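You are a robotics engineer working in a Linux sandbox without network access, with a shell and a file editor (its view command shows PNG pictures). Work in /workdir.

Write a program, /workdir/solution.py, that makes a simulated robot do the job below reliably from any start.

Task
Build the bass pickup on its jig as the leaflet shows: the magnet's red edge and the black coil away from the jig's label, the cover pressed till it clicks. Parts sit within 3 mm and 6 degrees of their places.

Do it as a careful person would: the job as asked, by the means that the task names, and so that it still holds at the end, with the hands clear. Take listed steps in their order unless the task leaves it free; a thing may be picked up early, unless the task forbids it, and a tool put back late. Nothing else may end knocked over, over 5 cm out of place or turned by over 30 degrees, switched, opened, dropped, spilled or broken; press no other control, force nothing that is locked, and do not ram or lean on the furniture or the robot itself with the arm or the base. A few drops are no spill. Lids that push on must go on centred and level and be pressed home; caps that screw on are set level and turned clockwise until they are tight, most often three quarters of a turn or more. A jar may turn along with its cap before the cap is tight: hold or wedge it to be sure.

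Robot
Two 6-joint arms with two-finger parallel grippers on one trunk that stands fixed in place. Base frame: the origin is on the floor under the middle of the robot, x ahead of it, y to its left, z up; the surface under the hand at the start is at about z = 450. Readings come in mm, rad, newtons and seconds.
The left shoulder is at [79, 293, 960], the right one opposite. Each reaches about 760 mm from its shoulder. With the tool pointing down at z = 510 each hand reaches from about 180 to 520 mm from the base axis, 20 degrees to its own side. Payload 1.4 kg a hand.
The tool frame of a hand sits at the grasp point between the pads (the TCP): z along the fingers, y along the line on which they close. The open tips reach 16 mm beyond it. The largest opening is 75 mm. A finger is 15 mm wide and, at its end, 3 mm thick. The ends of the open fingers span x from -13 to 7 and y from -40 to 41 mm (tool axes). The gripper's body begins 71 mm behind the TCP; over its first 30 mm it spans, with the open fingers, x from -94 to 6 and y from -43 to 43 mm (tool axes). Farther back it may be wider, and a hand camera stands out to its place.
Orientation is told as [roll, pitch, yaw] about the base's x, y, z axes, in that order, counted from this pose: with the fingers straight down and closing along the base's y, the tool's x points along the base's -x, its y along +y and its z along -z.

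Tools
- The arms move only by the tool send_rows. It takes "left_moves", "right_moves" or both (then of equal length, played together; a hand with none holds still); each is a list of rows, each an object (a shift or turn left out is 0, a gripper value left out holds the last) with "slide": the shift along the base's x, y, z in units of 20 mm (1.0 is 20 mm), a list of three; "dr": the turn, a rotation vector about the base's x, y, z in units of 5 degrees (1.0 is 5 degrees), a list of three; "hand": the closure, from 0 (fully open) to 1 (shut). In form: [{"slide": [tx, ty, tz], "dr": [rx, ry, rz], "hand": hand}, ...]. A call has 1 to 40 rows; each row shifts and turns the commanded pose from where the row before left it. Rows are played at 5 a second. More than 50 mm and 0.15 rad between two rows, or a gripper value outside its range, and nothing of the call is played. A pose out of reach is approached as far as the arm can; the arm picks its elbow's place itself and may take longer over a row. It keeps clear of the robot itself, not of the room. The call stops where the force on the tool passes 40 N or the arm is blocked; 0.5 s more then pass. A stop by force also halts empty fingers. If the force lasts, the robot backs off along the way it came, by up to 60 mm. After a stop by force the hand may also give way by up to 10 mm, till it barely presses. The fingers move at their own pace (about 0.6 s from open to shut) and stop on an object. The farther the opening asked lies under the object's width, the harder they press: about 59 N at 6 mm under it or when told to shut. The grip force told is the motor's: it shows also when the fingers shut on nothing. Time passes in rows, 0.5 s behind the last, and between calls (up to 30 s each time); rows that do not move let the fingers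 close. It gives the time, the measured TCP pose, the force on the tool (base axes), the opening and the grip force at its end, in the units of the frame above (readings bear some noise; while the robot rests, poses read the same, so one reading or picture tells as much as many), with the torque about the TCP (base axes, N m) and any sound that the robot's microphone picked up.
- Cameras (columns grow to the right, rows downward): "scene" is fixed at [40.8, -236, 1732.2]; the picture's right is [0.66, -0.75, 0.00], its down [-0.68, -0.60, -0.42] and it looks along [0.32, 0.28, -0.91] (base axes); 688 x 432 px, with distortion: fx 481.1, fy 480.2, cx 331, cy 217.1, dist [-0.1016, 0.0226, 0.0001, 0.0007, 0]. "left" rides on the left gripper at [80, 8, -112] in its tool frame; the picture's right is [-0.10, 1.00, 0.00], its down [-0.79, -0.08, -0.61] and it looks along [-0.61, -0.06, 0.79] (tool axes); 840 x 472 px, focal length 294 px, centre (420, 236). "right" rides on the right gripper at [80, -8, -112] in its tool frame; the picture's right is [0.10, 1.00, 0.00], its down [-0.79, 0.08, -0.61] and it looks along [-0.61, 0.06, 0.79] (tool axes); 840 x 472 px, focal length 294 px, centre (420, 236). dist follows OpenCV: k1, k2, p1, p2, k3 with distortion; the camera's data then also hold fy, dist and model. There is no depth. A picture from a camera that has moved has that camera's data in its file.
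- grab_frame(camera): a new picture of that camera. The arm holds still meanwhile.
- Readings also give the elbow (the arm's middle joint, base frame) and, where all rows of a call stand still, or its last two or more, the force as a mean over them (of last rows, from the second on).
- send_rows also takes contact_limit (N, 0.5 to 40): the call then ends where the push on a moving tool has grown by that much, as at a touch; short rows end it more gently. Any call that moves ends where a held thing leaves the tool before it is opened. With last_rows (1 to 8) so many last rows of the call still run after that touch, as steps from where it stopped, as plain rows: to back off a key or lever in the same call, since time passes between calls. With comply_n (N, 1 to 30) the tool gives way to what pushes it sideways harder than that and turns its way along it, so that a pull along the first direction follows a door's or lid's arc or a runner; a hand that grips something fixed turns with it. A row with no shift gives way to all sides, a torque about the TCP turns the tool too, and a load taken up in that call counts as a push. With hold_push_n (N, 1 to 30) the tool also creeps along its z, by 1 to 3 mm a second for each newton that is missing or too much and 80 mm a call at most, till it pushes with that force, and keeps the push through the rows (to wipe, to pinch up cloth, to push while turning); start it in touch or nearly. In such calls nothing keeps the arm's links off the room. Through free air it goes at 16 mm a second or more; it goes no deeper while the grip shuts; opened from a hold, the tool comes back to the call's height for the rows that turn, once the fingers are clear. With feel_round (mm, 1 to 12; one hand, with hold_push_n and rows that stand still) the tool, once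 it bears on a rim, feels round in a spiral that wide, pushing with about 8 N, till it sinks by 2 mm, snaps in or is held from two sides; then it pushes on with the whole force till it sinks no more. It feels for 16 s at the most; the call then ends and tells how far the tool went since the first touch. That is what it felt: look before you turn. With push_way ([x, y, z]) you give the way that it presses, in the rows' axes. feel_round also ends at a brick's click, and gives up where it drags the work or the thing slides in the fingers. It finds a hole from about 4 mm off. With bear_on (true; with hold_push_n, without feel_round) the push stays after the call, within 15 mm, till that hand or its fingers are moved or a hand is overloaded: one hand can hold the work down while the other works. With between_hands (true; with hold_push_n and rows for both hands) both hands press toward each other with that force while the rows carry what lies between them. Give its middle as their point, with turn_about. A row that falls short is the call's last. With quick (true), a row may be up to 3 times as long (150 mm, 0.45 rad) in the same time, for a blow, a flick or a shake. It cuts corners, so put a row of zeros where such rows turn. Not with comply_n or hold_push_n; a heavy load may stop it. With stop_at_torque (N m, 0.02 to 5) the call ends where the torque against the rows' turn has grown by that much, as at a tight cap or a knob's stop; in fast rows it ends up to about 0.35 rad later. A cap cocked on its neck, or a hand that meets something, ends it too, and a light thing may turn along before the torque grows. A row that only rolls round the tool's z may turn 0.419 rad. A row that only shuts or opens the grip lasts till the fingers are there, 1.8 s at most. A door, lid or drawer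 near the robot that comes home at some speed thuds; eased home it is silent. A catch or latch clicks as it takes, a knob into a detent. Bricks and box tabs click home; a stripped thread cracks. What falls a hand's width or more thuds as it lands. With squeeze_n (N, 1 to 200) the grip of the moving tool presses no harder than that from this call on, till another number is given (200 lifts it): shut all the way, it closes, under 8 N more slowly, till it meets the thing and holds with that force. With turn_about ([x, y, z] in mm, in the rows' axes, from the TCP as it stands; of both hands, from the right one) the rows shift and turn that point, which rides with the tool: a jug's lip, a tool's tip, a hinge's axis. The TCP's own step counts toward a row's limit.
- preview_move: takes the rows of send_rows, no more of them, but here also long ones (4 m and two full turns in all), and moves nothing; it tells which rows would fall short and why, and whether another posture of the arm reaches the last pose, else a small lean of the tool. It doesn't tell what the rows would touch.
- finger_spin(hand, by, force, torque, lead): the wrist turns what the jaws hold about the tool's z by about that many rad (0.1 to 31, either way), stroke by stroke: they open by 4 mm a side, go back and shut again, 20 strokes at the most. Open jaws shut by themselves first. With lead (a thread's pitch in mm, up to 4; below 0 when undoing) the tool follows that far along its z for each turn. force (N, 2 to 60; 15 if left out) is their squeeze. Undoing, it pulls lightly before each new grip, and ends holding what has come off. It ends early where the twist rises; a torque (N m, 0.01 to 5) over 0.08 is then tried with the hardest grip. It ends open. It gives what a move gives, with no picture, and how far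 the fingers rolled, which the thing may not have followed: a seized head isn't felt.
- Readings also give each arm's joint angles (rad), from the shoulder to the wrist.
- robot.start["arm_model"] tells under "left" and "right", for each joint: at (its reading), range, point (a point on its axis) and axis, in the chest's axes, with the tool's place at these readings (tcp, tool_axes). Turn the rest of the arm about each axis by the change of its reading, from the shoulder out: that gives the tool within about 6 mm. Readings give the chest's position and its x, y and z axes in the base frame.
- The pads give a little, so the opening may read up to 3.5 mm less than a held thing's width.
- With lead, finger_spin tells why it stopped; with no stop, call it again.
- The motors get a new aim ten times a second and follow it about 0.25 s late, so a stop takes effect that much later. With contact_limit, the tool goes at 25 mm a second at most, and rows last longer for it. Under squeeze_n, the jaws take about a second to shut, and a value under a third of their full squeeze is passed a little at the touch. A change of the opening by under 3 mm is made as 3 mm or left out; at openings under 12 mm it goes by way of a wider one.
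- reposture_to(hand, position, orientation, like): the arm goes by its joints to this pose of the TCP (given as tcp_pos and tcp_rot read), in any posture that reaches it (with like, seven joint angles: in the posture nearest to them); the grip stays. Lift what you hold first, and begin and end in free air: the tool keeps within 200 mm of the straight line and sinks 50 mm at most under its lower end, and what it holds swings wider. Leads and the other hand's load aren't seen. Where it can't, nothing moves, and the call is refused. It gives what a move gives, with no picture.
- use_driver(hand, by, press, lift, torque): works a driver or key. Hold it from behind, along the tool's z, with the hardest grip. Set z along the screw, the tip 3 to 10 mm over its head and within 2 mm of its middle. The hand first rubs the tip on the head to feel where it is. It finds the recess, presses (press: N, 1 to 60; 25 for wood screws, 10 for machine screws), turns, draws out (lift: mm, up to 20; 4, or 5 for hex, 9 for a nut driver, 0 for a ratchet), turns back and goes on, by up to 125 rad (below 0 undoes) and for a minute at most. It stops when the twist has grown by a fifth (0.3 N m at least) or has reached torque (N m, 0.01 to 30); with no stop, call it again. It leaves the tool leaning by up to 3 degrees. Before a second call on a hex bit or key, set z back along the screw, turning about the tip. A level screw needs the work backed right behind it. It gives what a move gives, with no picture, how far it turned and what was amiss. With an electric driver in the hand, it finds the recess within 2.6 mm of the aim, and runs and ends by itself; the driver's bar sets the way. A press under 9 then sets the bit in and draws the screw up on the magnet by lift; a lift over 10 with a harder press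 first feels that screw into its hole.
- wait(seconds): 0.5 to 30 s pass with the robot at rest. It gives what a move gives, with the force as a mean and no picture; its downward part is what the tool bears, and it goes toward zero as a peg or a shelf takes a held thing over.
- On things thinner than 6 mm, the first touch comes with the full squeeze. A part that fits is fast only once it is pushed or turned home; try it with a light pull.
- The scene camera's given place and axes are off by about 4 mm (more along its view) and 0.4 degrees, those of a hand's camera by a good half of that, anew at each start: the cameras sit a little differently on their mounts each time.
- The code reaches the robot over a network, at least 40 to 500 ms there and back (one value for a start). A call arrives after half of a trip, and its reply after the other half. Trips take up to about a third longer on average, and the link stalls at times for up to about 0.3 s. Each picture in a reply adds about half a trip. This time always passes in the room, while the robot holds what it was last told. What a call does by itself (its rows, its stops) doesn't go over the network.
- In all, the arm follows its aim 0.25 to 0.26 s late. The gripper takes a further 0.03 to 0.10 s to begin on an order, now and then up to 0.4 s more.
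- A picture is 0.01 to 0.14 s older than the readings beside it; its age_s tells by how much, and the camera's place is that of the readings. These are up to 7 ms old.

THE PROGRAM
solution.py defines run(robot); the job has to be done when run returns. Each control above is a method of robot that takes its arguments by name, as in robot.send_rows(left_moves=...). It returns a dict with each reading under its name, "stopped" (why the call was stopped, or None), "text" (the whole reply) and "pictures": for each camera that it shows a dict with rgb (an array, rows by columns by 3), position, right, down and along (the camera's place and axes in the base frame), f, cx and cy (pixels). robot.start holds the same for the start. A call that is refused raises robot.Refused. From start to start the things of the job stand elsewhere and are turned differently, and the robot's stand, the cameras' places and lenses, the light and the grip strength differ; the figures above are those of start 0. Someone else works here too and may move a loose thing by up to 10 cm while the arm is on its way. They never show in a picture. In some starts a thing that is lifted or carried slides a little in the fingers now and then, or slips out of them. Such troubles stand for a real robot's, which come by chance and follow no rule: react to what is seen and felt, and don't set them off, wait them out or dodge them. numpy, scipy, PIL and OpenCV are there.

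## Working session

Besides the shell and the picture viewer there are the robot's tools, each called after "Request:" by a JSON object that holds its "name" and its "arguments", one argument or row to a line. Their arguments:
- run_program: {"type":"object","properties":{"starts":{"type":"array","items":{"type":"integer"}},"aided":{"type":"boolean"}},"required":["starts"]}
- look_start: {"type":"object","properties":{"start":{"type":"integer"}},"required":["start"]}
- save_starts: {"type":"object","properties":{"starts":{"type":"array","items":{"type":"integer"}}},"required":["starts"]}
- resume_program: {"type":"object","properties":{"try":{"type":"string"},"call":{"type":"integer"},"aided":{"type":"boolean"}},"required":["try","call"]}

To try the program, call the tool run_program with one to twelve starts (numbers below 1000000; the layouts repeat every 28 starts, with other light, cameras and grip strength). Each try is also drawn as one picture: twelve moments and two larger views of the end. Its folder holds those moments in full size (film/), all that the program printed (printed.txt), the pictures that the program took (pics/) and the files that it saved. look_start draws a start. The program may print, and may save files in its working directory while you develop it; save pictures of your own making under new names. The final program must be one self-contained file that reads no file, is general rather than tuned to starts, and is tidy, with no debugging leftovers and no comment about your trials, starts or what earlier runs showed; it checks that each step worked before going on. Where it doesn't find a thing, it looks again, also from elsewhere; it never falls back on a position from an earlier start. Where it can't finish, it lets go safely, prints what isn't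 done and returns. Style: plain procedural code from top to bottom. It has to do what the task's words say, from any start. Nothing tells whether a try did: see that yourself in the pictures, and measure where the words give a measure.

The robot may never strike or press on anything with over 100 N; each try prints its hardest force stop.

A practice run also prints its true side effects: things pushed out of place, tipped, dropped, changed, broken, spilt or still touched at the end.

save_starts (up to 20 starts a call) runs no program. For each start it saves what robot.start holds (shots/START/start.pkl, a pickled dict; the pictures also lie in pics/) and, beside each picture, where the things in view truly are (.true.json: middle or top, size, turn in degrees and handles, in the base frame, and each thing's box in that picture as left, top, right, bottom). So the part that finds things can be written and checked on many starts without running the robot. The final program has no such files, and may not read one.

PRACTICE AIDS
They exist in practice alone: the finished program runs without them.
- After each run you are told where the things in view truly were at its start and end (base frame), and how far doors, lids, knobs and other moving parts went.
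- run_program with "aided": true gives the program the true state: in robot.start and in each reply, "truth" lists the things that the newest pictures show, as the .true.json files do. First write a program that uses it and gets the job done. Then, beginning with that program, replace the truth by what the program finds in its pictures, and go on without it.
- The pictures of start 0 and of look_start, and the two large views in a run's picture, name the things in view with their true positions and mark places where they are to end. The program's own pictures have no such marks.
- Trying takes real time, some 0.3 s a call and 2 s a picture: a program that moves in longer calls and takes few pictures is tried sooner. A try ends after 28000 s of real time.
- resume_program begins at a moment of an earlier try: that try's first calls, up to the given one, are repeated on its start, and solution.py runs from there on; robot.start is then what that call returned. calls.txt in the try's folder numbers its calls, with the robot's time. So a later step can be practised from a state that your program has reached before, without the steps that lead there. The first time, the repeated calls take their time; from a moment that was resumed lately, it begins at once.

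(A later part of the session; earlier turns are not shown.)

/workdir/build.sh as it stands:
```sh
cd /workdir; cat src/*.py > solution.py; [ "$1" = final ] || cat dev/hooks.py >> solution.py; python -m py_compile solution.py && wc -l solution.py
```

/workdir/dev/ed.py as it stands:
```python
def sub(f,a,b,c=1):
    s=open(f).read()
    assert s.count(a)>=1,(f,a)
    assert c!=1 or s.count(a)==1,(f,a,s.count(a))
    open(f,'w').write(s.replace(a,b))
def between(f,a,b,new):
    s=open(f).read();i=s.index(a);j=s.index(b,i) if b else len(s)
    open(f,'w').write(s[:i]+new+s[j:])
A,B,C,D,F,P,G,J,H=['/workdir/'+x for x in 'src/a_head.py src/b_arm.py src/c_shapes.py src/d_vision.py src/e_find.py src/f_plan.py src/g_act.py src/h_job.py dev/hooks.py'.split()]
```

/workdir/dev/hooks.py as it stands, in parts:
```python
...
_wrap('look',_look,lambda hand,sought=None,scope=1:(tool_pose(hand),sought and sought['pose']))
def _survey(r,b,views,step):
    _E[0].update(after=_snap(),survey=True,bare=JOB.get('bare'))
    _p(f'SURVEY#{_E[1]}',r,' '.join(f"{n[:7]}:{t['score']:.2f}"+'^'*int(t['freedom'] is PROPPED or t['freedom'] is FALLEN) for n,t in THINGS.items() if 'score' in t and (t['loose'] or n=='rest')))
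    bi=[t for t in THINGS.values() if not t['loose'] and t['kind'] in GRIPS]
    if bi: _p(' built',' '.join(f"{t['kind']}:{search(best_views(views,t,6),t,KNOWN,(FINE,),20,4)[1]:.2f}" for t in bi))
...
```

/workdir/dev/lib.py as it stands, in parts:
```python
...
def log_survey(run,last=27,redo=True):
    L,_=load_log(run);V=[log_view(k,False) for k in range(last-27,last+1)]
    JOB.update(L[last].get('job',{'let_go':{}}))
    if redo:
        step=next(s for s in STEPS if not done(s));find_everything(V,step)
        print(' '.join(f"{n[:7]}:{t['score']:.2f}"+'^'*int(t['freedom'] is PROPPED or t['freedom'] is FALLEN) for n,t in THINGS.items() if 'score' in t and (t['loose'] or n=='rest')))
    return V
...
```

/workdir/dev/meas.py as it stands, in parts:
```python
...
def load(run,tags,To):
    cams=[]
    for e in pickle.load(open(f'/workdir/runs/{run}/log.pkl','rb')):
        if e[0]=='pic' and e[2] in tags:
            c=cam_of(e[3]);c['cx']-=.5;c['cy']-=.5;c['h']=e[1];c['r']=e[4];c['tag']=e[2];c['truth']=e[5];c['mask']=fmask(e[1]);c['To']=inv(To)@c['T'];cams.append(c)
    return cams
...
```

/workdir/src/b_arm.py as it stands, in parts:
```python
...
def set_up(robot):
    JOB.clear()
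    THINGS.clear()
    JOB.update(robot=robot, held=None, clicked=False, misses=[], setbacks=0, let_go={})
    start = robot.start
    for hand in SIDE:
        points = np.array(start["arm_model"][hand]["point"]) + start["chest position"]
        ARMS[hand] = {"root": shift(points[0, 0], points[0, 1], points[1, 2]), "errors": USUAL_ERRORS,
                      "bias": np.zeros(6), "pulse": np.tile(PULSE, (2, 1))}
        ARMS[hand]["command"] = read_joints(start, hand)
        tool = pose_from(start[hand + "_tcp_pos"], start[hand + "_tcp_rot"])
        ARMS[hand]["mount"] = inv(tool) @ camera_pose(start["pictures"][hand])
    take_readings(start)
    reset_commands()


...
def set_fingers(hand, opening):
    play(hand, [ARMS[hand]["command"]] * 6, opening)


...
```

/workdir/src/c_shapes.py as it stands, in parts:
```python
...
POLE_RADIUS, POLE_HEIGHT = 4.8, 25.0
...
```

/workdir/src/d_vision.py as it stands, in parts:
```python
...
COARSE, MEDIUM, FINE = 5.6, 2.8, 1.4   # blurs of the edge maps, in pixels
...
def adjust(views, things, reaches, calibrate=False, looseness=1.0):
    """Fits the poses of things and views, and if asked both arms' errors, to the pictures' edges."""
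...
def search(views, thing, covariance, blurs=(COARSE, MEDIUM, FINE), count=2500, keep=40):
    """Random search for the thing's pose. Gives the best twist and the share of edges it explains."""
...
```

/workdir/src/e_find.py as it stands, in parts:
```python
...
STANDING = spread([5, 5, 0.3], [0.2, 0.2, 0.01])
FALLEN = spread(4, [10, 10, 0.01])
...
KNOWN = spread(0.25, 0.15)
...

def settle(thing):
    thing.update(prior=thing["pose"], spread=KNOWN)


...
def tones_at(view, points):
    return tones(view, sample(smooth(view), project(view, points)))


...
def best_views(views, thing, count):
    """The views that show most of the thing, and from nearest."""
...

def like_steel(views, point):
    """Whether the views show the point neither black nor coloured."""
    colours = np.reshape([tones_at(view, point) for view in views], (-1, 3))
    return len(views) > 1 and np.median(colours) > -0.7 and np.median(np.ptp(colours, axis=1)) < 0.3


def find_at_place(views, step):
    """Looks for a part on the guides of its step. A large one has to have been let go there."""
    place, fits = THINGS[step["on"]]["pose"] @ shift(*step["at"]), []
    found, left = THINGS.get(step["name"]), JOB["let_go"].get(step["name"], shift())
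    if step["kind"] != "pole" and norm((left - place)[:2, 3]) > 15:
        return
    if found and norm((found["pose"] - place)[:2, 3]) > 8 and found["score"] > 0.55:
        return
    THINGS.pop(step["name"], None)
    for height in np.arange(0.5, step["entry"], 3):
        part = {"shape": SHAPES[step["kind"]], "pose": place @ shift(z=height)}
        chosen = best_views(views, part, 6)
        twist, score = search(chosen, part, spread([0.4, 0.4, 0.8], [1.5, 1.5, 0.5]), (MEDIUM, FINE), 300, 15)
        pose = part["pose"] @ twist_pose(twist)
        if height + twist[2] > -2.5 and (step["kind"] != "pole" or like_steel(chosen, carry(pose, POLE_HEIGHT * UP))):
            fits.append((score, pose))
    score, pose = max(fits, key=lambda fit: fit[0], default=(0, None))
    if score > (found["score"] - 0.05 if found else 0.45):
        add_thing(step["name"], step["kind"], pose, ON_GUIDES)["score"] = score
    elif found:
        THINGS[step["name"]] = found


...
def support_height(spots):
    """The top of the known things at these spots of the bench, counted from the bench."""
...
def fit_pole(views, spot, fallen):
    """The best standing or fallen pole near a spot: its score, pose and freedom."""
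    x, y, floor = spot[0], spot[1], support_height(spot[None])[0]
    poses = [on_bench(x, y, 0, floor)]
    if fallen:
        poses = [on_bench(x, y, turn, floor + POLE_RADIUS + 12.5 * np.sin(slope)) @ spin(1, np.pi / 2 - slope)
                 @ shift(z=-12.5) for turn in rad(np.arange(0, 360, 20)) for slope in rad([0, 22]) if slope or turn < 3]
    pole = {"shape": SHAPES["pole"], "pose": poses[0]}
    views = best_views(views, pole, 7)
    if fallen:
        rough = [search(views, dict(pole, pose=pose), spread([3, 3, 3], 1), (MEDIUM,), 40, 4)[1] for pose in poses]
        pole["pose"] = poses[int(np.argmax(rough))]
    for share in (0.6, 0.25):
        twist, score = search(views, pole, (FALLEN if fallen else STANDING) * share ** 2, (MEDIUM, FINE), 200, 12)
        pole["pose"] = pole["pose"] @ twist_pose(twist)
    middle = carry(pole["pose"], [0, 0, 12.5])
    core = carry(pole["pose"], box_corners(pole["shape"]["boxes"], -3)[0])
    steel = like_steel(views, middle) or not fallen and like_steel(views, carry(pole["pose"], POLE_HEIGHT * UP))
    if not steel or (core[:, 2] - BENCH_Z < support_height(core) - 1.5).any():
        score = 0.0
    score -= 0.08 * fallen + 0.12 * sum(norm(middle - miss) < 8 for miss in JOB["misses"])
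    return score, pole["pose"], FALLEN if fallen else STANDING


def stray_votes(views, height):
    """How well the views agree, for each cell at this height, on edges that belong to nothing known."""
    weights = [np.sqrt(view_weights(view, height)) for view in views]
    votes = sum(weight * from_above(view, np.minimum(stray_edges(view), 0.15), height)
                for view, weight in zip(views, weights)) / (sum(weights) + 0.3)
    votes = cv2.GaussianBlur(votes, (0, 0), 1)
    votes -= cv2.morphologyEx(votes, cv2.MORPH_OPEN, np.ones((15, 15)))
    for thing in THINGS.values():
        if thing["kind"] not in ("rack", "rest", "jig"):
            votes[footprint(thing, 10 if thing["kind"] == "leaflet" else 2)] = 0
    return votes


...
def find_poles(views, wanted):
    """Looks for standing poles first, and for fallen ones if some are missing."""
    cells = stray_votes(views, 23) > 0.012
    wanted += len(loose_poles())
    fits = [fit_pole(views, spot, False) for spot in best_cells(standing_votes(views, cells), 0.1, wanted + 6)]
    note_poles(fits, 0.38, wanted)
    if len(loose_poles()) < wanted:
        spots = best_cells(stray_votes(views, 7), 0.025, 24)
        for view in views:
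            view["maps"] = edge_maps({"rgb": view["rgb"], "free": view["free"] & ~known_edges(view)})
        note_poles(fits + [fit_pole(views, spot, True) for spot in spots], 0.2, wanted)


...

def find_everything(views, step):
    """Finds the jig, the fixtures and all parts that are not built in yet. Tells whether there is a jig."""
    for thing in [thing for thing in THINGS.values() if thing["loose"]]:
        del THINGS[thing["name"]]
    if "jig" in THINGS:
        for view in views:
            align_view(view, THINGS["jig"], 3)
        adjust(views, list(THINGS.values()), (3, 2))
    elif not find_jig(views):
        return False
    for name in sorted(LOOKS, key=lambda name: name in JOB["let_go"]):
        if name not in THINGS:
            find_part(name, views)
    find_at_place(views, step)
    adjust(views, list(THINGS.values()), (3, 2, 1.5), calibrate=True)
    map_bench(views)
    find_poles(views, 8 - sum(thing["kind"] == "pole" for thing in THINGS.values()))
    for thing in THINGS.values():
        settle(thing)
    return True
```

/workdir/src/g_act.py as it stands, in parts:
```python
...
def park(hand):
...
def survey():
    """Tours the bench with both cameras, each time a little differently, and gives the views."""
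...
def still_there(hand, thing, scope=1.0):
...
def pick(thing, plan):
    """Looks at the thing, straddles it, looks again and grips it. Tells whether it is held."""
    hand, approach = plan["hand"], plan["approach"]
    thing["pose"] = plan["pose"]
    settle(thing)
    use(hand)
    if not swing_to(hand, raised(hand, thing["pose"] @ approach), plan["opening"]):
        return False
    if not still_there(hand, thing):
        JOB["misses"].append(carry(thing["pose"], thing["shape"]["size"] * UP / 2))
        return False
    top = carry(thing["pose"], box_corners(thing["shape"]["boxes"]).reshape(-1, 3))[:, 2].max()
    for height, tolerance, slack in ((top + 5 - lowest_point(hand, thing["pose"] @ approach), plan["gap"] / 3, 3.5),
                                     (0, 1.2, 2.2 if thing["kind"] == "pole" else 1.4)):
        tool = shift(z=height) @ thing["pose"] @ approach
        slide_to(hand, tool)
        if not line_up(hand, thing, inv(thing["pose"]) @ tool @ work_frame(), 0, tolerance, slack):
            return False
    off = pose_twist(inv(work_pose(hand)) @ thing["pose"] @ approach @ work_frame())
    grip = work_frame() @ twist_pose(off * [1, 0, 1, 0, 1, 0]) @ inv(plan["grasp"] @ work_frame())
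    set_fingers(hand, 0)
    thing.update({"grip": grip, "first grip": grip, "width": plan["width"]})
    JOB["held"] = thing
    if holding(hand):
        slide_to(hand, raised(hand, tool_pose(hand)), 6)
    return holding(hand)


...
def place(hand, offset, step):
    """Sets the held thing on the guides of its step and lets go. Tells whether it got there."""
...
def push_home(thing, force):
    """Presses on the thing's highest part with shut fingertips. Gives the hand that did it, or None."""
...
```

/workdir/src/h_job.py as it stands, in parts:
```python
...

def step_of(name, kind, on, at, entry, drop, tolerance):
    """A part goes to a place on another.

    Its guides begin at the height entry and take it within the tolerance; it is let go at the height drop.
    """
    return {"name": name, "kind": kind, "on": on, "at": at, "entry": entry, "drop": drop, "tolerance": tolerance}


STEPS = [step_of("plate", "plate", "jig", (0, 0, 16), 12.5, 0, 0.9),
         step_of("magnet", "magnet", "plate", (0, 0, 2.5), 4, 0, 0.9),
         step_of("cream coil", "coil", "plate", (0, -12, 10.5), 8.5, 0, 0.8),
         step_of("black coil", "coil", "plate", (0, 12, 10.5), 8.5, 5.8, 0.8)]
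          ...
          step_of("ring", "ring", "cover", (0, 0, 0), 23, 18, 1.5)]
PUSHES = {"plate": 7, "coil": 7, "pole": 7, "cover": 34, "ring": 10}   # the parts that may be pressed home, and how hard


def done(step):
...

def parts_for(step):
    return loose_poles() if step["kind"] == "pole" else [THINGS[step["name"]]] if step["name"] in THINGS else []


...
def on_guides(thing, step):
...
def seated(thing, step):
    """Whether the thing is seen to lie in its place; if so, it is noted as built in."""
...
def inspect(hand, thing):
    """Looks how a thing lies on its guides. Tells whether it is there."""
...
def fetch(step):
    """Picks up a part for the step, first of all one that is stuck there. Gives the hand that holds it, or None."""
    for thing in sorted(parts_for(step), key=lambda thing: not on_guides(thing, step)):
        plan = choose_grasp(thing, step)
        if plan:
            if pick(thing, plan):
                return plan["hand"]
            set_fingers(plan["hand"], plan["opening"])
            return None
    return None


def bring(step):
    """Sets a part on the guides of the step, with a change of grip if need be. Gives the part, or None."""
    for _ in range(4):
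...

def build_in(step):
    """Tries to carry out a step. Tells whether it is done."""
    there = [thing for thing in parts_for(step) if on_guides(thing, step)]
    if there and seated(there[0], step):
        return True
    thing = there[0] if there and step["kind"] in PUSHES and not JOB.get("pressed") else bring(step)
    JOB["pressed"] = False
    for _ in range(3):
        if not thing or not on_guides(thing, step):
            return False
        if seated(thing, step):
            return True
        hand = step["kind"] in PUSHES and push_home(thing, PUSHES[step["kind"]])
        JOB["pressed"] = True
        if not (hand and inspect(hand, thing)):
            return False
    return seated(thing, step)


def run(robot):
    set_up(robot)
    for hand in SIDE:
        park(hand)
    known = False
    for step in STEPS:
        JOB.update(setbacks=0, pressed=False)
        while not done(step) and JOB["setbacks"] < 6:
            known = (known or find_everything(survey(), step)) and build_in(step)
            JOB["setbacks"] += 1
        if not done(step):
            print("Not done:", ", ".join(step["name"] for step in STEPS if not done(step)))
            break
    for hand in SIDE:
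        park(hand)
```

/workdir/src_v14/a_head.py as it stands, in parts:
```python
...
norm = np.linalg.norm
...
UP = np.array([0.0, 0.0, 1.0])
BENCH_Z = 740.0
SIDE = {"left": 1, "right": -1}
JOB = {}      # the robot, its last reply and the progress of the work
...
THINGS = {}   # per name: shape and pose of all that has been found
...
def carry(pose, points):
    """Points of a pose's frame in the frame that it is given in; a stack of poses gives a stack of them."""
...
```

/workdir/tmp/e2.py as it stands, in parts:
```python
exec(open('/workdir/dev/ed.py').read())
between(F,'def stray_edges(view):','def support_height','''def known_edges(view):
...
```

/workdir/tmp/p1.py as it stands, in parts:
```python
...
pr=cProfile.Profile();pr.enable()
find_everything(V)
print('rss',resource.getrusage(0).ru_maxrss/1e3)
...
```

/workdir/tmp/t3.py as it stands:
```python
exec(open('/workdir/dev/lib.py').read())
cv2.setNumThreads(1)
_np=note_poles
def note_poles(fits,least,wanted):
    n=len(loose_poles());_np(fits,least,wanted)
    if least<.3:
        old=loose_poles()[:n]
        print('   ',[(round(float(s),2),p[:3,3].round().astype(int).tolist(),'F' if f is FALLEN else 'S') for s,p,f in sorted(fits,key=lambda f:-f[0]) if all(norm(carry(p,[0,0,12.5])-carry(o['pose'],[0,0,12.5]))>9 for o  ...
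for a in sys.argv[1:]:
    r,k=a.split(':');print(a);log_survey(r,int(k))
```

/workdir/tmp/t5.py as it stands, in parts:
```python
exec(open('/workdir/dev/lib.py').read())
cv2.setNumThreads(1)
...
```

```bash
cd /workdir && grep -H " built " runs/*/out.txt | cut -c6-200
```

```text
022_start0/out.txt: 2312  built plate:0.72 magnet:0.00 coil:0.00 coil:0.00 pole:0.62 pole:0.60 pole:0.63 pole:0.60 pole:0.60 pole:0.61 pole:0.57 pole:0.58 cover:0.79
022_start0/out.txt: 2493  built plate:0.61 magnet:0.00 coil:0.00 coil:0.00 pole:0.60 pole:0.60 pole:0.60 pole:0.61 pole:0.63 pole:0.66 pole:0.65 pole:0.62 cover:0.81
022_start0/out.txt: 2668  built plate:0.87 magnet:0.00 coil:0.00 coil:0.00 pole:0.58 pole:0.60 pole:0.60 pole:0.64 pole:0.66 pole:0.62 pole:0.65 pole:0.59 cover:0.78
022_start0/out.txt: 2970  built plate:0.80 magnet:0.00 coil:0.00 coil:0.00 pole:0.62 pole:0.67 pole:0.65 pole:0.66 pole:0.67 pole:0.65 pole:0.60 pole:0.63 cover:0.80
022_start0/out.txt: 3272  built plate:0.85 magnet:0.00 coil:0.00 coil:0.00 pole:0.60 pole:0.64 pole:0.62 pole:0.65 pole:0.61 pole:0.63 pole:0.62 pole:0.61 cover:0.81
022_start10/out.txt: 1055  built plate:0.82 magnet:0.00 coil:0.67 coil:0.73 pole:0.52 pole:0.52 pole:0.54 pole:0.52 pole:0.49 pole:0.65
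022_start10/out.txt: 1276  built plate:0.81 magnet:0.00 coil:0.69 coil:0.72 pole:0.48 pole:0.56 pole:0.55 pole:0.50 pole:0.47 pole:0.62
022_start10/out.txt: 1508  built plate:0.80 magnet:0.00 coil:0.69 coil:0.72 pole:0.51 pole:0.48 pole:0.58 pole:0.56 pole:0.42 pole:0.57
022_start10/out.txt: 1666  built plate:0.79 magnet:0.00 coil:0.65 coil:0.73 pole:0.52 pole:0.55 pole:0.56 pole:0.53 pole:0.52 pole:0.60
022_start10/out.txt: 1946  built plate:0.82 magnet:0.00 coil:0.67 coil:0.75 pole:0.50 pole:0.51 pole:0.55 pole:0.53 pole:0.48 pole:0.56
022_start13/out.txt: 1332  built plate:0.82 magnet:0.00 coil:0.68 coil:0.75 pole:0.55
022_start13/out.txt: 2183  built plate:0.82 magnet:0.00 coil:0.65 coil:0.73 pole:0.50
022_start13/out.txt: 3023  built plate:0.81 magnet:0.00 coil:0.69 coil:0.78 pole:0.48
022_start13/out.txt: 4788  built plate:0.79 magnet:0.00 coil:0.65 coil:0.72 pole:0.52 pole:0.50 pole:0.50
022_start13/out.txt: 5106  built plate:0.80 magnet:0.00 coil:0.68 coil:0.75 pole:0.49 pole:0.55 pole:0.56
022_start13/out.txt: 5395  built plate:0.79 magnet:0.00 coil:0.65 coil:0.76 pole:0.49 pole:0.54 pole:0.54
022_start13/out.txt: 5712  built plate:0.81 magnet:0.00 coil:0.65 coil:0.73 pole:0.53 pole:0.52 pole:0.55
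022_start13/out.txt: 6613  built plate:0.82 magnet:0.00 coil:0.67 coil:0.74 pole:0.50 pole:0.52 pole:0.55
022_start2/out.txt:  874  built plate:0.84 magnet:0.85
022_start2/out.txt: 1188  built plate:0.82 magnet:0.85
022_start2/out.txt: 1461  built plate:0.83 magnet:0.84
022_start2/out.txt: 1728  built plate:0.82 magnet:0.86
022_start2/out.txt: 1994  built plate:0.84 magnet:0.85
022_start21/out.txt:  375  built plate:0.80
022_start21/out.txt: 1169  built plate:0.85 magnet:0.00 coil:0.64 coil:0.72
022_start21/out.txt: 1748  built plate:0.83 magnet:0.00 coil:0.65 coil:0.71
022_start21/out.txt: 2521  built plate:0.82 magnet:0.00 coil:0.63 coil:0.75
022_start21/out.txt: 3516  built plate:0.84 magnet:0.00 coil:0.63 coil:0.71
022_start21/out.txt: 3792  built plate:0.83 magnet:0.00 coil:0.65 coil:0.72
022_start21/out.txt: 4590  built plate:0.79 magnet:0.00 coil:0.65 coil:0.74 pole:0.54 pole:0.49 pole:0.49
022_start21/out.txt: 5146  built plate:0.87 magnet:0.00 coil:0.65 coil:0.74 pole:0.49 pole:0.54 pole:0.54 pole:0.57
022_start21/out.txt: 5564  built plate:0.79 magnet:0.00 coil:0.72 coil:0.70 pole:0.49 pole:0.48 pole:0.53 pole:0.54 pole:0.57 pole:0.61 pole:0.57
022_start21/out.txt: 5973  built plate:0.80 magnet:0.00 coil:0.73 coil:0.68 pole:0.52 pole:0.56 pole:0.57 pole:0.54 pole:0.55 pole:0.61 pole:0.63
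022_start21/out.txt: 6312  built plate:0.79 magnet:0.00 coil:0.71 coil:0.71 pole:0.47 pole:0.50 pole:0.50 pole:0.55 pole:0.61 pole:0.59 pole:0.53
022_start21/out.txt: 6646  built plate:0.81 magnet:0.00 coil:0.67 coil:0.71 pole:0.50 pole:0.54 pole:0.53 pole:0.54 pole:0.57 pole:0.55 pole:0.54
022_start21/out.txt: 6914  built plate:0.81 magnet:0.00 coil:0.71 coil:0.68 pole:0.52 pole:0.50 pole:0.49 pole:0.51 pole:0.56 pole:0.55 pole:0.50
022_start3/out.txt: 1067  built plate:0.82 magnet:0.81 coil:0.66
022_start3/out.txt: 1238  built plate:0.82 magnet:0.82 coil:0.70
022_start3/out.txt: 1408  built plate:0.84 magnet:0.77 coil:0.66
022_start3/out.txt: 1575  built plate:0.81 magnet:0.82 coil:0.67
022_start3/out.txt: 1743  built plate:0.84 magnet:0.84 coil:0.67
022_start4/out.txt: 2718  built plate:0.85 magnet:0.00 coil:0.71 coil:0.76 pole:0.58 pole:0.60 pole:0.62 pole:0.57
022_start4/out.txt: 3626  built plate:0.81 magnet:0.00 coil:0.76 coil:0.75 pole:0.53 pole:0.63 pole:0.62 pole:0.59 pole:0.58 pole:0.61 pole:0.63
022_start4/out.txt: 4687  built plate:0.86 magnet:0.00 coil:0.76 coil:0.77 pole:0.56 pole:0.62 pole:0.59 pole:0.56 pole:0.59 pole:0.64 pole:0.60
022_start4/out.txt: 4984  built plate:0.84 magnet:0.00 coil:0.81 coil:0.76 pole:0.53 pole:0.58 pole:0.61 pole:0.64 pole:0.57 pole:0.65 pole:0.64
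022_start4/out.txt: 5242  built plate:0.82 magnet:0.00 coil:0.80 coil:0.76 pole:0.53 pole:0.58 pole:0.61 pole:0.59 pole:0.57 pole:0.68 pole:0.61
022_start4/out.txt: 5524  built plate:0.84 magnet:0.00 coil:0.74 coil:0.74 pole:0.56 pole:0.56 pole:0.54 pole:0.64 pole:0.58 pole:0.63 pole:0.65
022_start6/out.txt:  525  built plate:0.84 magnet:0.85
022_start9/out.txt:  785  built plate:0.80 magnet:0.00 coil:0.66 coil:0.75 pole:0.48
022_start9/out.txt: 1074  built plate:0.78 magnet:0.00 coil:0.65 coil:0.74 pole:0.54
022_start9/out.txt: 1377  built plate:0.82 magnet:0.00 coil:0.64 coil:0.74 pole:0.54
022_start9/out.txt: 1767  built plate:0.82 magnet:0.00 coil:0.65 coil:0.72 pole:0.57
022_start9/out.txt: 1968  built plate:0.81 magnet:0.00 coil:0.66 coil:0.71 pole:0.55
027_start1/out.txt:  460  built plate:0.82
027_start1/out.txt: 1339  built plate:0.85 magnet:0.00 coil:0.72 coil:0.71 pole:0.50 pole:0.48 pole:0.55 pole:0.59 pole:0.53 pole:0.57 pole:0.52
027_start11/out.txt:  430  built plate:0.84 magnet:0.87
027_start11/out.txt:  587  built plate:0.84 magnet:0.85
027_start11/out.txt:  744  built plate:0.85 magnet:0.85
027_start12/out.txt:  717  built plate:0.82 magnet:0.77 coil:0.72
027_start14/out.txt:  555  built plate:0.81
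027_start14/out.txt: 1018  built plate:0.77 magnet:0.73 coil:0.60
027_start14/out.txt: 1578  built plate:0.83 magnet:0.00 coil:0.66 coil:0.71 pole:0.56 pole:0.53 pole:0.55 pole:0.51 pole:0.55
027_start14/out.txt: 1817  built plate:0.83 magnet:0.00 coil:0.66 coil:0.72 pole:0.55 pole:0.56 pole:0.54 pole:0.50 pole:0.51 pole:0.57
027_start14/out.txt: 2027  built plate:0.81 magnet:0.00 coil:0.68 coil:0.69 pole:0.55 pole:0.56 pole:0.52 pole:0.52 pole:0.55 pole:0.56 pole:0.57
027_start16/out.txt:  351  built plate:0.83
027_start16/out.txt:  711  built plate:0.81
027_start16/out.txt: 1418  built plate:0.88 magnet:0.00 coil:0.64 coil:0.73 pole:0.54 pole:0.50
027_start16/out.txt: 2036  built plate:0.88 magnet:0.00 coil:0.00 coil:0.00 pole:0.53 pole:0.51 pole:0.54 pole:0.53 pole:0.50 pole:0.52 pole:0.52 pole:0.56
027_start16/out.txt: 2381  built plate:0.91 magnet:0.00 coil:0.00 coil:0.00 pole:0.56 pole:0.54 pole:0.52 pole:0.57 pole:0.56 pole:0.54 pole:0.58 pole:0.60
027_start16/out.txt: 2541  built plate:0.88 magnet:0.00 coil:0.00 coil:0.00 pole:0.56 pole:0.53 pole:0.53 pole:0.56 pole:0.57 pole:0.58 pole:0.56 pole:0.54
027_start19/out.txt: 1069  built plate:0.81 magnet:0.00 coil:0.74 coil:0.70 pole:0.56 pole:0.55 pole:0.56 pole:0.54 pole:0.60 pole:0.59 pole:0.60
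027_start19/out.txt: 1253  built plate:0.79 magnet:0.00 coil:0.74 coil:0.72 pole:0.50 pole:0.57 pole:0.56 pole:0.58 pole:0.59 pole:0.62 pole:0.57
027_start19/out.txt: 1424  built plate:0.78 magnet:0.00 coil:0.73 coil:0.70 pole:0.54 pole:0.57 pole:0.51 pole:0.59 pole:0.56 pole:0.52 pole:0.61
027_start5/out.txt:  844  built plate:0.81 magnet:0.00 coil:0.72
027_start5/out.txt: 1244  built plate:0.49 magnet:0.54 coil:0.77
027_start5/out.txt: 1737  built plate:0.83 magnet:0.00 coil:0.71
027_start8/out.txt:  492  built plate:0.85 magnet:0.83 coil:0.71
027_start8/out.txt:  650  built plate:0.83 magnet:0.80 coil:0.66
027_start8/out.txt:  817  built plate:0.82 magnet:0.81 coil:0.72
030_start15/out.txt: 1009  built plate:0.83 magnet:0.00 coil:0.75 coil:0.74 pole:0.56 pole:0.53 pole:0.57 pole:0.57 pole:0.58 pole:0.53 pole:0.58
030_start16/out.txt:  415  built plate:0.83
030_start16/out.txt:  727  built plate:0.82 magnet:0.62 coil:0.67
030_start25/out.txt:  477  built plate:0.85 magnet:0.85
030_start25/out.txt: 2126  built plate:0.82 magnet:0.00 coil:0.75 coil:0.74 pole:0.58 pole:0.57 pole:0.56 pole:0.55 pole:0.59
030_start5/out.txt: 1440  built plate:0.86 magnet:0.00 coil:0.75 coil:0.35
030_start5/out.txt: 2380  built plate:0.84 magnet:0.00 coil:0.69 coil:0.25
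030_start8/out.txt:  732  built plate:0.78 magnet:0.00 coil:0.73 coil:0.72 pole:0.65 pole:0.62 pole:0.58
030_start8/out.txt: 1134  built plate:0.79 magnet:0.00 coil:0.76 coil:0.73 pole:0.58 pole:0.52 pole:0.53 pole:0.56 pole:0.58 pole:0.61 pole:0.57
030_start8/out.txt: 1299  built plate:0.80 magnet:0.00 coil:0.70 coil:0.73 pole:0.55 pole:0.58 pole:0.56 pole:0.55 pole:0.64 pole:0.58 pole:0.57
030_start8/out.txt: 1462  built plate:0.80 magnet:0.00 coil:0.73 coil:0.72 pole:0.56 pole:0.59 pole:0.55 pole:0.53 pole:0.61 pole:0.63 pole:0.63
```

```bash
cd /workdir && cat > tmp/e3.py <<'E'
exec(open('/workdir/dev/ed.py').read())
s=open(J).read()
i=s.index('def step_of');j=s.index('def parts_for')
steps=s[i:j]
open(J,'w').write(s[:i]+s[j:])
steps=steps.replace('''PUSHES = {"plate": 7, "coil": 7, "pole": 7, "cover": 34, "ring": 10}   # the parts that may be pressed home, and how hard
''','''PUSHES = {"plate": 7, "coil": 7, "pole": 7, "cover": 34, "ring": 10}   # how hard a part may be pressed home
''')
c=open(C).read().rstrip('\n')+'\n\n\n# ---------------------------------------------------------------- the leaflet\'s steps\n\n'+steps.rstrip('\n')+'''


def steps_left():
    return [step for step in STEPS if not done(step)]


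'''
open(C,'w').write(c)
sub(F,'''def find_everything(views, step):''','''def check_coils(views):
    """Counts a coil as loose again if it has no poles in it yet and the views do not show it in its place."""
    for name in {step["on"] for step in STEPS if step["kind"] == "pole"} & set(THINGS):
        if not any(done(step) for step in STEPS if step["on"] == name):
            if search(best_views(views, THINGS[name], 6), THINGS[name], KNOWN, (FINE,), 20, 4)[1] < 0.45:
                JOB["let_go"][name] = THINGS.pop(name)["pose"]


def find_everything(views):''')
sub(F,'''        adjust(views, list(THINGS.values()), (3, 2))
''','''        adjust(views, list(THINGS.values()), (3, 2))
        check_coils(views)
''')
sub(F,"    find_at_place(views, step)\n    adjust","    find_at_place(views, steps_left()[0])\n    adjust")
sub(J,'''            return None
    return None


def bring''','''            return None
        note_miss(thing)
    return None


def bring''')
sub(G,'''        JOB["misses"].append(carry(thing["pose"], thing["shape"]["size"] * UP / 2))
''','''        note_miss(thing)
''')
sub(F,'''def settle(thing):''','''def note_miss(thing):
    """Notes a spot at which a thing could not be had, so that it is trusted less from now on."""
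    JOB["misses"].append(carry(thing["pose"], thing["shape"]["size"] * UP / 2))


def settle(thing):''')
between(J,'def build_in(step):',None,'''def build_in(step):
    """Tries to carry out a step. Tells whether it is done.

    A part that is found on its guides is pressed home, or, if that has just been tried, taken off and set anew.
    """
    there = [thing for thing in parts_for(step) if on_guides(thing, step)]
    if there and seated(there[0], step):
        return True
    thing = there[0] if there and step["kind"] in PUSHES and JOB["pressed"] is not step else bring(step)
    JOB["pressed"] = None
    for _ in range(3):
        if not thing or not on_guides(thing, step):
            return False
        if seated(thing, step):
            return True
        hand = step["kind"] in PUSHES and push_home(thing, PUSHES[step["kind"]])
        JOB["pressed"] = step
        if not (hand and inspect(hand, thing)):
            return False
    return seated(thing, step)


def run(robot):
    set_up(robot)
    for hand in SIDE:
        park(hand)
    known, fewest_left = False, len(STEPS)
    while steps_left() and JOB["setbacks"] < 7:
        known = (known or find_everything(survey())) and build_in(steps_left()[0])
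        JOB["setbacks"] = 0 if len(steps_left()) < fewest_left else JOB["setbacks"] + 1
        fewest_left = min(fewest_left, len(steps_left()))
    for hand in SIDE:
        park(hand)
    if steps_left():
        print("Not done:", ", ".join(step["name"] for step in steps_left()))
''')
sub(B,'''misses=[], setbacks=0, let_go={})''','''pressed=None, misses=[], setbacks=0, let_go={})''')
sub(H,"def _survey(r,b,views,step):","def _survey(r,b,views):")
sub('/workdir/dev/lib.py',"step=next(s for s in STEPS if not done(s));find_everything(V,step)","find_everything(V)")
E
python tmp/e3.py; tail -5 src/c_shapes.py; head -8 src/h_job.py
```

```text
def steps_left():
    return [step for step in STEPS if not done(step)]


# ---------------------------------------------------------------- the job

def parts_for(step):
    return loose_poles() if step["kind"] == "pole" else [THINGS[step["name"]]] if step["name"] in THINGS else []


def nearest_place(thing, step):
    """The pose that completes the step and is nearest to the thing's, and the twist from there to the thing."""
```

```bash
cd /workdir && grep ERR tmp/o1 tmp/o2; cat > tmp/t6.py <<'E'
import pickle,glob,numpy as np,warnings
warnings.simplefilter('ignore')
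np.set_printoptions(precision=2,suppress=True,linewidth=200)
rows=[]
for f in sorted(glob.glob('/workdir/tmp/pf_*.pkl')):
    R,T,TH=pickle.load(open(f,'rb'));T=np.array(T)
    for s,p,k,F in R:
        mid=p[:3,3]+12.5*p[:3,2];d=np.linalg.norm(T[:,:2]-mid[:2],axis=1);j=d.argmin()
        real=d[j]<14 and (T[j,2]>751)==(k=='S')
        if not real and d[j]<14 or len(F)<2: continue
        rows.append((f[16:-4],k,real,s,mid,F))
pickle.dump(rows,open('/workdir/tmp/rows.pkl','wb'))
def st(F,h):
    c=F[:,2,h];return np.nanmedian(c),np.nanmedian(np.ptp(c,axis=1))
def steel(F,h):
    a,b=st(F,h);return a>-.7 and b<.3
for real in (True,False):
  print('REAL' if real else 'FALSE')
  rr=[r for r in rows if r[2]==real]
  if real:
    X=np.array([[r[3]]+[x for h in range(6) for x in st(r[5],h)] for r in rr if r[1]=='S']);print(len(X));print(np.nanpercentile(X,[0,2,10,50,90,98,100],axis=0))
  for r in sorted(rr,key=lambda r:-r[3]):
    F=r[5];ok=steel(F,2) or r[1]=='S' and steel(F,5)
    if real and (r[3]<.38 or r[1]=='F' or not steel(F,2)) or not real and ok and r[3]>(.27 if r[1]=='S' else .33):
        print(r[0][4:],r[1],f'{r[3]:.2f}',r[4].round(),np.array([st(F,h)[0] for h in range(6)]),np.array([st(F,h)[1] for h in range(6)]))
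E
python tmp/t6.py
```

```text
REAL
181
[[ 0.3  -0.92  0.01 -0.88  0.01 -0.89  0.02 -0.49  0.02 -0.26  0.02 -0.56  0.02]
 [ 0.34 -0.72  0.02 -0.69  0.02 -0.58  0.03 -0.34  0.03 -0.17  0.04 -0.35  0.04]
 [ 0.42 -0.46  0.03 -0.38  0.03 -0.32  0.03 -0.24  0.04 -0.04  0.05 -0.2   0.05]
 [ 0.5  -0.28  0.05 -0.22  0.05 -0.19  0.05 -0.07  0.07  0.14  0.08  0.05  0.09]
 [ 0.57 -0.07  0.08 -0.03  0.08 -0.01  0.09  0.11  0.1   0.32  0.11  0.26  0.14]
 [ 0.6   0.04  0.12  0.08  0.12  0.08  0.14  0.19  0.12  0.41  0.15  0.36  0.18]
 [ 0.62  0.05  0.59  0.09  0.5   0.14  0.5   0.23  0.3   0.53  0.18  0.62  0.22]]
start20 S 0.59 [582. 100. 756.] [-0.76 -0.55 -0.32 -0.24  0.14  0.11] [0.59 0.5  0.5  0.3  0.07 0.08]
start2 S 0.43 [520.  65. 752.] [-0.92 -0.86 -0.89 -0.29  0.32  0.25] [0.07 0.06 0.1  0.12 0.09 0.11]
start19 S 0.40 [435. -12. 753.] [-0.54 -0.88 -0.76  0.21  0.27  0.28] [0.06 0.15 0.35 0.11 0.09 0.09]
start1 F 0.38 [540. 121. 745.] [-0.22 -0.12 -0.12 -0.12 -0.12 -0.11] [0.08 0.06 0.05 0.07 0.05 0.05]
start7 S 0.37 [528. -11. 753.] [-0.68 -0.61 -0.65 -0.43  0.15  0.14] [0.13 0.1  0.1  0.09 0.09 0.1 ]
start16 F 0.36 [351. 120. 748.] [-0.15 -0.22 -0.18 -0.16 -0.15 -0.39] [0.09 0.08 0.09 0.09 0.11 0.27]
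start10 S 0.36 [346. 252. 752.] [-0.28 -0.2  -0.17  0.06  0.11  0.06] [0.07 0.06 0.06 0.1  0.07 0.07]
start1 S 0.36 [325.  37. 752.] [-0.25 -0.23 -0.14 -0.1   0.04 -0.04] [0.04 0.04 0.07 0.09 0.08 0.03]
start21 F 0.35 [351.  71. 749.] [ 0.05 -0.01  0.01 -0.03 -0.1  -0.16] [0.05 0.05 0.06 0.06 0.1  0.18]
start16 F 0.35 [350. 120. 746.] [ 0.25  0.2   0.06 -0.14 -0.1  -0.2 ] [0.12 0.11 0.07 0.09 0.08 0.04]
start14 S 0.34 [ 431. -117.  753.] [-0.1  -0.06 -0.02 -0.01  0.16 -0.01] [0.04 0.05 0.06 0.06 0.05 0.05]
start13 S 0.34 [337. 187. 752.] [-0.32 -0.25 -0.18  0.01 -0.08 -0.14] [0.03 0.03 0.08 0.08 0.11 0.13]
start16 S 0.34 [324. 213. 752.] [-0.23 -0.19 -0.09  0.03 -0.02 -0.09] [0.04 0.03 0.03 0.06 0.1  0.12]
start16 S 0.33 [324. 213. 753.] [-0.22 -0.17 -0.09  0.16 -0.03 -0.07] [0.04 0.03 0.04 0.08 0.08 0.09]
start21 F 0.32 [351.  71. 750.] [-0.01 -0.09  0.04 -0.04 -0.14 -0.15] [0.05 0.05 0.04 0.05 0.12 0.12]
start21 F 0.32 [351.  71. 749.] [ 0.1   0.05  0.01 -0.04 -0.1  -0.14] [0.04 0.05 0.05 0.06 0.1  0.14]
start3 S 0.30 [336. 135. 753.] [-0.11 -0.08 -0.1   0.08 -0.05 -0.09] [0.05 0.06 0.06 0.07 0.07 0.09]
start21 F 0.18 [351.  75. 751.] [ 0.02  0.05 -0.04 -0.15 -0.13 -0.08] [0.05 0.05 0.07 0.14 0.39 0.35]
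FALSE
start11 S 0.56 [639. 190. 752.] [-0.43 -0.35 -0.29 -0.23  0.12  0.08] [0.07 0.07 0.07 0.07 0.09 0.11]
start11 S 0.55 [415. 325. 752.] [-0.38 -0.35 -0.28 -0.22  0.1  -0.12] [0.04 0.05 0.06 0.03 0.06 0.16]
start11 S 0.53 [648. 147. 753.] [-0.42 -0.35 -0.31 -0.27  0.1   0.12] [0.08 0.08 0.08 0.09 0.07 0.1 ]
start11 S 0.52 [534. 340. 752.] [-0.34 -0.31 -0.27 -0.22  0.15  0.01] [0.05 0.05 0.04 0.06 0.07 0.1 ]
start8 S 0.50 [187.  71. 753.] [-0.52 -0.42 -0.36 -0.25  0.   -0.36] [0.04 0.07 0.06 0.1  0.1  0.14]
start11 S 0.49 [549. 172. 752.] [-0.36 -0.3  -0.29 -0.23  0.2   0.13] [0.07 0.05 0.08 0.06 0.11 0.14]
start16 S 0.38 [483. 341. 752.] [-1.16 -1.11 -0.84 -0.84 -0.4  -0.38] [0.73 0.6  0.58 0.52 0.35 0.26]
start16 S 0.37 [484. 341. 752.] [-1.19 -1.08 -0.89 -0.8  -0.45 -0.43] [0.64 0.63 0.58 0.56 0.46 0.3 ]
start7 S 0.36 [533. 384. 753.] [-1.09 -0.96 -0.94 -0.79 -0.5  -0.3 ] [0.65 0.59 0.5  0.54 0.38 0.17]
start0 F 0.36 [256. 399. 745.] [-0.59 -0.58 -0.61 -0.59 -0.58 -0.52] [0.14 0.15 0.15 0.12 0.09 0.07]
start9 F 0.35 [500. 402. 745.] [-0.67 -0.65 -0.67 -0.65 -0.67 -0.67] [0.08 0.08 0.08 0.08 0.06 0.05]
start12 S 0.35 [562. 418. 752.] [-1.07 -1.01 -0.75 -0.39 -0.55 -0.23] [0.63 0.59 0.61 0.29 0.35 0.08]
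start2 S 0.34 [533. 425. 752.] [-1.17 -1.17 -1.05 -0.84 -0.37 -0.39] [0.6  0.55 0.54 0.55 0.45 0.27]
start13 S 0.34 [363. 402. 752.] [-0.15 -0.16 -0.14 -0.08 -0.06 -0.04] [0.04 0.05 0.05 0.06 0.07 0.07]
start16 F 0.34 [502. 421. 744.] [-0.51 -0.53 -0.53 -0.52 -0.51 -0.5 ] [0.07 0.06 0.08 0.06 0.06 0.05]
start0 S 0.33 [330. 407. 753.] [-0.35 -0.35 -0.31 -0.28 -0.27 -0.26] [0.02 0.02 0.03 0.03 0.03 0.04]
start21 F 0.33 [495. 395. 746.] [-0.53 -0.57 -0.52 -0.53 -0.55 -0.54] [0.05 0.07 0.07 0.05 0.06 0.05]
start21 S 0.33 [541. 322. 752.] [-1.08 -1.06 -1.03 -0.85 -0.45 -0.47] [0.82 0.74 0.66 0.66 0.46 0.19]
start13 S 0.33 [538. 319. 753.] [-1.17 -0.95 -0.93 -0.82 -0.42 -0.39] [0.68 0.58 0.62 0.61 0.37 0.26]
start19 S 0.32 [330. 332. 753.] [-1.14 -1.14 -1.05 -0.86 -0.51 -0.17] [0.62 0.6  0.63 0.68 0.63 0.05]
start21 S 0.32 [540. 321. 752.] [-1.19 -1.08 -1.09 -0.88 -0.49 -0.44] [0.8  0.74 0.66 0.61 0.32 0.2 ]
start21 S 0.32 [543. 323. 752.] [-1.21 -1.07 -0.89 -0.86 -0.59 -0.38] [0.75 0.62 0.61 0.53 0.43 0.19]
start9 S 0.32 [395. 398. 753.] [-0.34 -0.34 -0.33 -0.3  -0.29 -0.27] [0.03 0.04 0.04 0.03 0.04 0.04]
start9 S 0.32 [545. 325. 753.] [-1.35 -1.07 -1.11 -0.96 -0.57 -0.49] [0.74 0.66 0.63 0.6  0.35 0.2 ]
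start10 S 0.32 [155. 194. 752.] [-0.7  -0.62 -0.58 -0.51 -0.59 -0.61] [0.58 0.28 0.19 0.21 0.21 0.19]
start10 S 0.32 [547. 417. 752.] [-1.11 -0.99 -0.66 -0.05 -0.26 -0.13] [0.53 0.5  0.56 0.24 0.36 0.16]
start21 S 0.31 [539. 320. 753.] [-1.3  -1.09 -0.91 -0.93 -0.51 -0.48] [0.79 0.74 0.72 0.66 0.46 0.17]
start21 S 0.31 [499. 404. 752.] [-0.58 -0.53 -0.47 -0.48 -0.52 -0.51] [0.05 0.03 0.06 0.05 0.05 0.05]
start2 S 0.31 [473. 425. 753.] [-1.22 -1.13 -0.96 -0.77 -0.28 -0.19] [0.65 0.59 0.52 0.65 0.27 0.09]
start20 S 0.31 [430. 278. 752.] [-1.02 -0.98 -0.89 -0.89 -0.75 -0.34] [0.65 0.61 0.66 0.76 0.72 0.26]
start20 S 0.31 [495. 269. 753.] [-1.   -1.   -0.91 -0.85 -0.33 -0.18] [0.65 0.67 0.64 0.67 0.15 0.04]
start20 S 0.30 [328. 349. 752.] [-0.5  -0.69 -0.68 -0.74 -0.06 -0.04] [0.22 1.21 1.61 1.3  0.21 0.03]
start21 S 0.30 [479. 321. 752.] [-1.28 -1.13 -1.07 -0.93 -0.46 -0.24] [0.72 0.71 0.71 0.65 0.27 0.08]
start5 S 0.30 [491. 363. 753.] [-1.18 -1.04 -0.88 -0.72 -0.37 -0.14] [0.62 0.61 0.63 0.64 0.47 0.1 ]
start7 S 0.30 [471. 382. 752.] [-1.28 -1.15 -1.04 -0.82 -0.43 -0.2 ] [0.69 0.62 0.61 0.66 0.48 0.07]
start12 S 0.30 [496. 411. 752.] [-1.34 -1.18 -1.13 -0.81 -0.72 -0.27] [0.69 0.65 0.64 0.55 0.52 0.12]
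start21 S 0.30 [312. 397. 753.] [-0.52 -0.85 -0.74 -0.49 -0.1  -0.07] [0.16 1.16 1.7  1.34 0.84 0.15]
start4 S 0.29 [493. 415. 753.] [-1.16 -1.19 -1.08 -0.36  0.03 -0.54] [0.64 0.69 0.7  0.23 0.1  0.15]
start21 S 0.29 [478. 320. 753.] [-1.32 -1.12 -1.06 -0.88 -0.54 -0.22] [0.87 0.71 0.71 0.63 0.37 0.08]
start20 S 0.29 [618. 409. 753.] [-0.39 -0.37 -0.33 -0.32 -0.31 -0.25] [0.05 0.06 0.03 0.04 0.03 0.04]
start16 S 0.29 [423. 338. 752.] [-1.02 -0.98 -0.91 -0.89 -0.82 -0.29] [0.63 0.68 0.58 0.71 0.62 0.11]
start16 S 0.29 [423. 339. 752.] [-1.04 -0.98 -0.89 -0.89 -0.69 -0.3 ] [0.64 0.63 0.59 0.72 0.54 0.18]
start15 S 0.29 [380. 380. 752.] [-1.17 -1.15 -1.01 -0.85 -0.39 -0.25] [0.47 0.52 0.47 0.61 0.16 0.05]
start16 S 0.29 [354. 335. 752.] [-0.99 -0.93 -1.03 -0.97 -0.4  -0.24] [0.82 0.77 0.66 0.62 0.27 0.21]
start0 S 0.29 [350. 331. 752.] [-1.25 -1.15 -1.17 -1.04 -0.43 -0.23] [0.86 0.79 0.71 0.66 0.51 0.13]
start6 S 0.28 [420. 325. 753.] [-1.06 -1.01 -1.   -0.93 -0.91 -0.39] [0.66 0.65 0.65 0.73 0.71 0.29]
start15 S 0.28 [315. 385. 752.] [-1.13 -1.18 -1.14 -0.82 -0.47 -0.22] [0.57 0.58 0.62 0.63 0.39 0.06]
start1 S 0.28 [429. 324. 752.] [-1.05 -1.03 -0.97 -0.96 -0.57 -0.28] [0.64 0.67 0.61 0.72 0.48 0.08]
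start25 S 0.28 [391. 371. 752.] [-1.21 -1.12 -0.99 -0.75 -0.3  -0.12] [0.54 0.51 0.52 0.69 0.23 0.06]
start7 S 0.28 [392. 386. 752.] [-1.2  -1.15 -1.02  0.08 -0.16 -0.14] [0.64 0.66 0.61 0.13 0.08 0.06]
start8 S 0.27 [392. 370. 752.] [-1.23 -1.13 -1.   -0.74 -0.56 -0.25] [0.55 0.51 0.54 0.67 0.5  0.08]
start16 S 0.27 [343. 342. 753.] [-1.15 -1.08 -0.52 -0.43 -0.23 -0.2 ] [0.66 0.66 0.44 0.26 0.08 0.08]
start25 S 0.27 [326. 379. 753.] [-0.98 -1.11 -1.1  -0.76 -0.32 -0.05] [0.57 0.6  0.6  0.69 0.4  0.07]
start20 S 0.27 [561. 279. 752.] [-0.9  -0.69 -0.33 -0.53 -0.2  -0.15] [0.66 0.66 0.27 0.61 0.17 0.05]
start14 S 0.27 [381. 422. 752.] [-0.3  -0.25 -0.15 -0.14 -0.17 -0.18] [0.03 0.04 0.04 0.03 0.02 0.02]
```

```bash
cd /workdir && cat > tmp/e4.py <<'E'
exec(open('/workdir/dev/ed.py').read())
between(F,'def like_steel','def find_at_place','''def like_steel(views, pose, heights, darkest):
    """Whether the views show a pole at these heights neither dark nor coloured."""
    colours = np.array([tones_at(view, carry(pose, np.outer(heights, UP))) for view in views])
    return (len(views) > 1 and np.median(colours, axis=(0, 2)).mean() > darkest
            and np.median(np.ptp(colours, axis=2), axis=0).mean() < 0.25)


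''')
sub(F,'like_steel(chosen, carry(pose, POLE_HEIGHT * UP))','like_steel(chosen, pose, [POLE_HEIGHT], -0.7)')
between(F,'    steel = like_steel(views, middle)','def stray_votes','''    if (score < 0.2 or (core[:, 2] - BENCH_Z < support_height(core) - 1.5).any()
            or not like_steel(views, pole["pose"], [7, 12.5, 18] if fallen else [18, 22], -0.42)):
        score = -np.inf
    score -= 0.08 * fallen + 0.12 * sum(norm(middle - miss) < 8 for miss in JOB["misses"])
    score -= max(abs(middle[1] - THINGS["jig"]["pose"][1, 3]) - 270, 0) / 1000
    return score, pole["pose"], FALLEN if fallen else STANDING


''')
sub(F,'''    """The best standing or fallen pole near a spot: its score, pose and freedom."""''','''    """The best standing or fallen pole near a spot: its score, pose and freedom.

    The score is the share of its edges that are seen, less a doubt for one that has fallen, has been
    missed there before or lies far aside.
    """''')
sub(F,"for spot in spots], 0.2, wanted)","for spot in spots], -np.inf, wanted)")
sub(G,'''    if not still_there(hand, thing):
        note_miss(thing)
        return False
''','''    if not still_there(hand, thing):
        return False
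''')
sub(J,'''        if plan:
            if pick(thing, plan):
                return plan["hand"]
            set_fingers(plan["hand"], plan["opening"])
            return None
        note_miss(thing)
''','''        if plan and pick(thing, plan):
            return plan["hand"]
        note_miss(thing)
        if plan:
            set_fingers(plan["hand"], plan["opening"])
            return None
''')
E
python tmp/e4.py; cat > tmp/t7.py <<'E'
import pickle,numpy as np,warnings
warnings.simplefilter('ignore')
rows=pickle.load(open('/workdir/tmp/rows.pkl','rb'))
for run,k,real,s,mid,F in rows:
    c=F[:,2][:,[3,4] if k=='S' else [1,2,3]]
    a,b=np.nanmedian(c,(0,2)).mean(),np.nanmedian(np.ptp(c,axis=2),0).mean()
    ok=a>-.42 and b<.25
    if real and (a<-.25 or b>.17) or not real and ok and s>(.27 if k=='S' else .25): print(run,k,real,round(s,2),mid.round(),round(a,2),round(b,2))
E
python tmp/t7.py
```

```text
021_start0 S False 0.33 [330. 407. 753.] -0.27 0.03
021_start4 S True 0.48 [348. 148. 752.] -0.26 0.08
021_start4 S True 0.54 [468. 293. 753.] -0.25 0.12
021_start4 S False 0.29 [493. 415. 753.] -0.16 0.16
021_start7 S False 0.28 [392. 386. 752.] -0.04 0.11
022_start13 S False 0.34 [363. 402. 752.] -0.07 0.06
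022_start6 F False 0.3 [711. 414. 741.] -0.25 0.04
022_start9 S False 0.32 [395. 398. 753.] -0.3 0.04
027_start11 S False 0.56 [639. 190. 752.] -0.06 0.08
027_start11 S False 0.49 [549. 172. 752.] -0.02 0.09
027_start11 S False 0.53 [648. 147. 753.] -0.08 0.08
027_start11 S False 0.55 [415. 325. 752.] -0.06 0.05
027_start11 S False 0.52 [534. 340. 752.] -0.04 0.07
027_start11 F False 0.26 [ 323. -124.  742.] -0.31 0.13
027_start11 F False 0.29 [ 307. -134.  752.] 0.42 0.1
027_start14 S False 0.27 [381. 422. 752.] -0.15 0.02
027_start8 S False 0.5 [187.  71. 753.] -0.13 0.1
030_start16 S False 0.27 [343. 342. 753.] -0.33 0.17
030_start16 F False 0.28 [372. 413. 743.] -0.41 0.05
030_start20 S True 0.59 [582. 100. 756.] -0.05 0.19
030_start20 S False 0.29 [618. 409. 753.] -0.31 0.04
030_start24 F False 0.26 [673. -30. 741.] -0.14 0.14
030_start24 F False 0.27 [688. -39. 741.] -0.14 0.15
```

```bash
cd /workdir && python - <<'E'
exec(open('/workdir/dev/ed.py').read())
sub(F,'0.12 * sum(norm(middle - miss) < 8 for miss in JOB["misses"])','0.12 * min(sum(norm(middle - miss) < 8 for miss in JOB["misses"]), 3)')
E
python tmp/t3.py 030_start16:27 030_start8:196 030_start5:$(grep -o "SURVEY#[0-9]*" runs/030_start5/out.txt | sed -n 2p | cut -d'#' -f2) 2>&1 | cut -c1-250; sh build.sh
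```

```text
030_start16:27
    [(0.38, [337, 117, 741], 'F'), (0.34, [324, 213, 740], 'S'), (0.17, [366, -180, 740], 'F'), (0.16, [324, 209, 742], 'F'), (0.15, [450, 196, 744], 'F')]
cover:0.71 ring:0.76 cream c:0.65 black c:0.70 magnet:0.80 plate:0.76^ pole 1:0.57 pole 2:0.51 pole 3:0.47 pole 4:0.45 pole 5:0.45 pole 6:0.41 pole 7:0.38^ pole 8:0.34
030_start8:196
    [(0.27, [187, 70, 740], 'S'), (0.02, [492, 434, 745], 'F'), (-inf, [456, 371, 740], 'S'), (-inf, [446, 375, 740], 'S'), (-inf, [299, -298, 740], 'S')]
rest:0.76 cover:0.79 ring:0.81 pole 1:0.27
030_start5:242
cover:0.80 ring:0.82 rest:0.82 black c:0.74^ pole 1:0.59 pole 2:0.56 pole 3:0.55 pole 4:0.55 pole 5:0.55 pole 6:0.52 pole 7:0.50 pole 8:0.45
2005 solution.py
```

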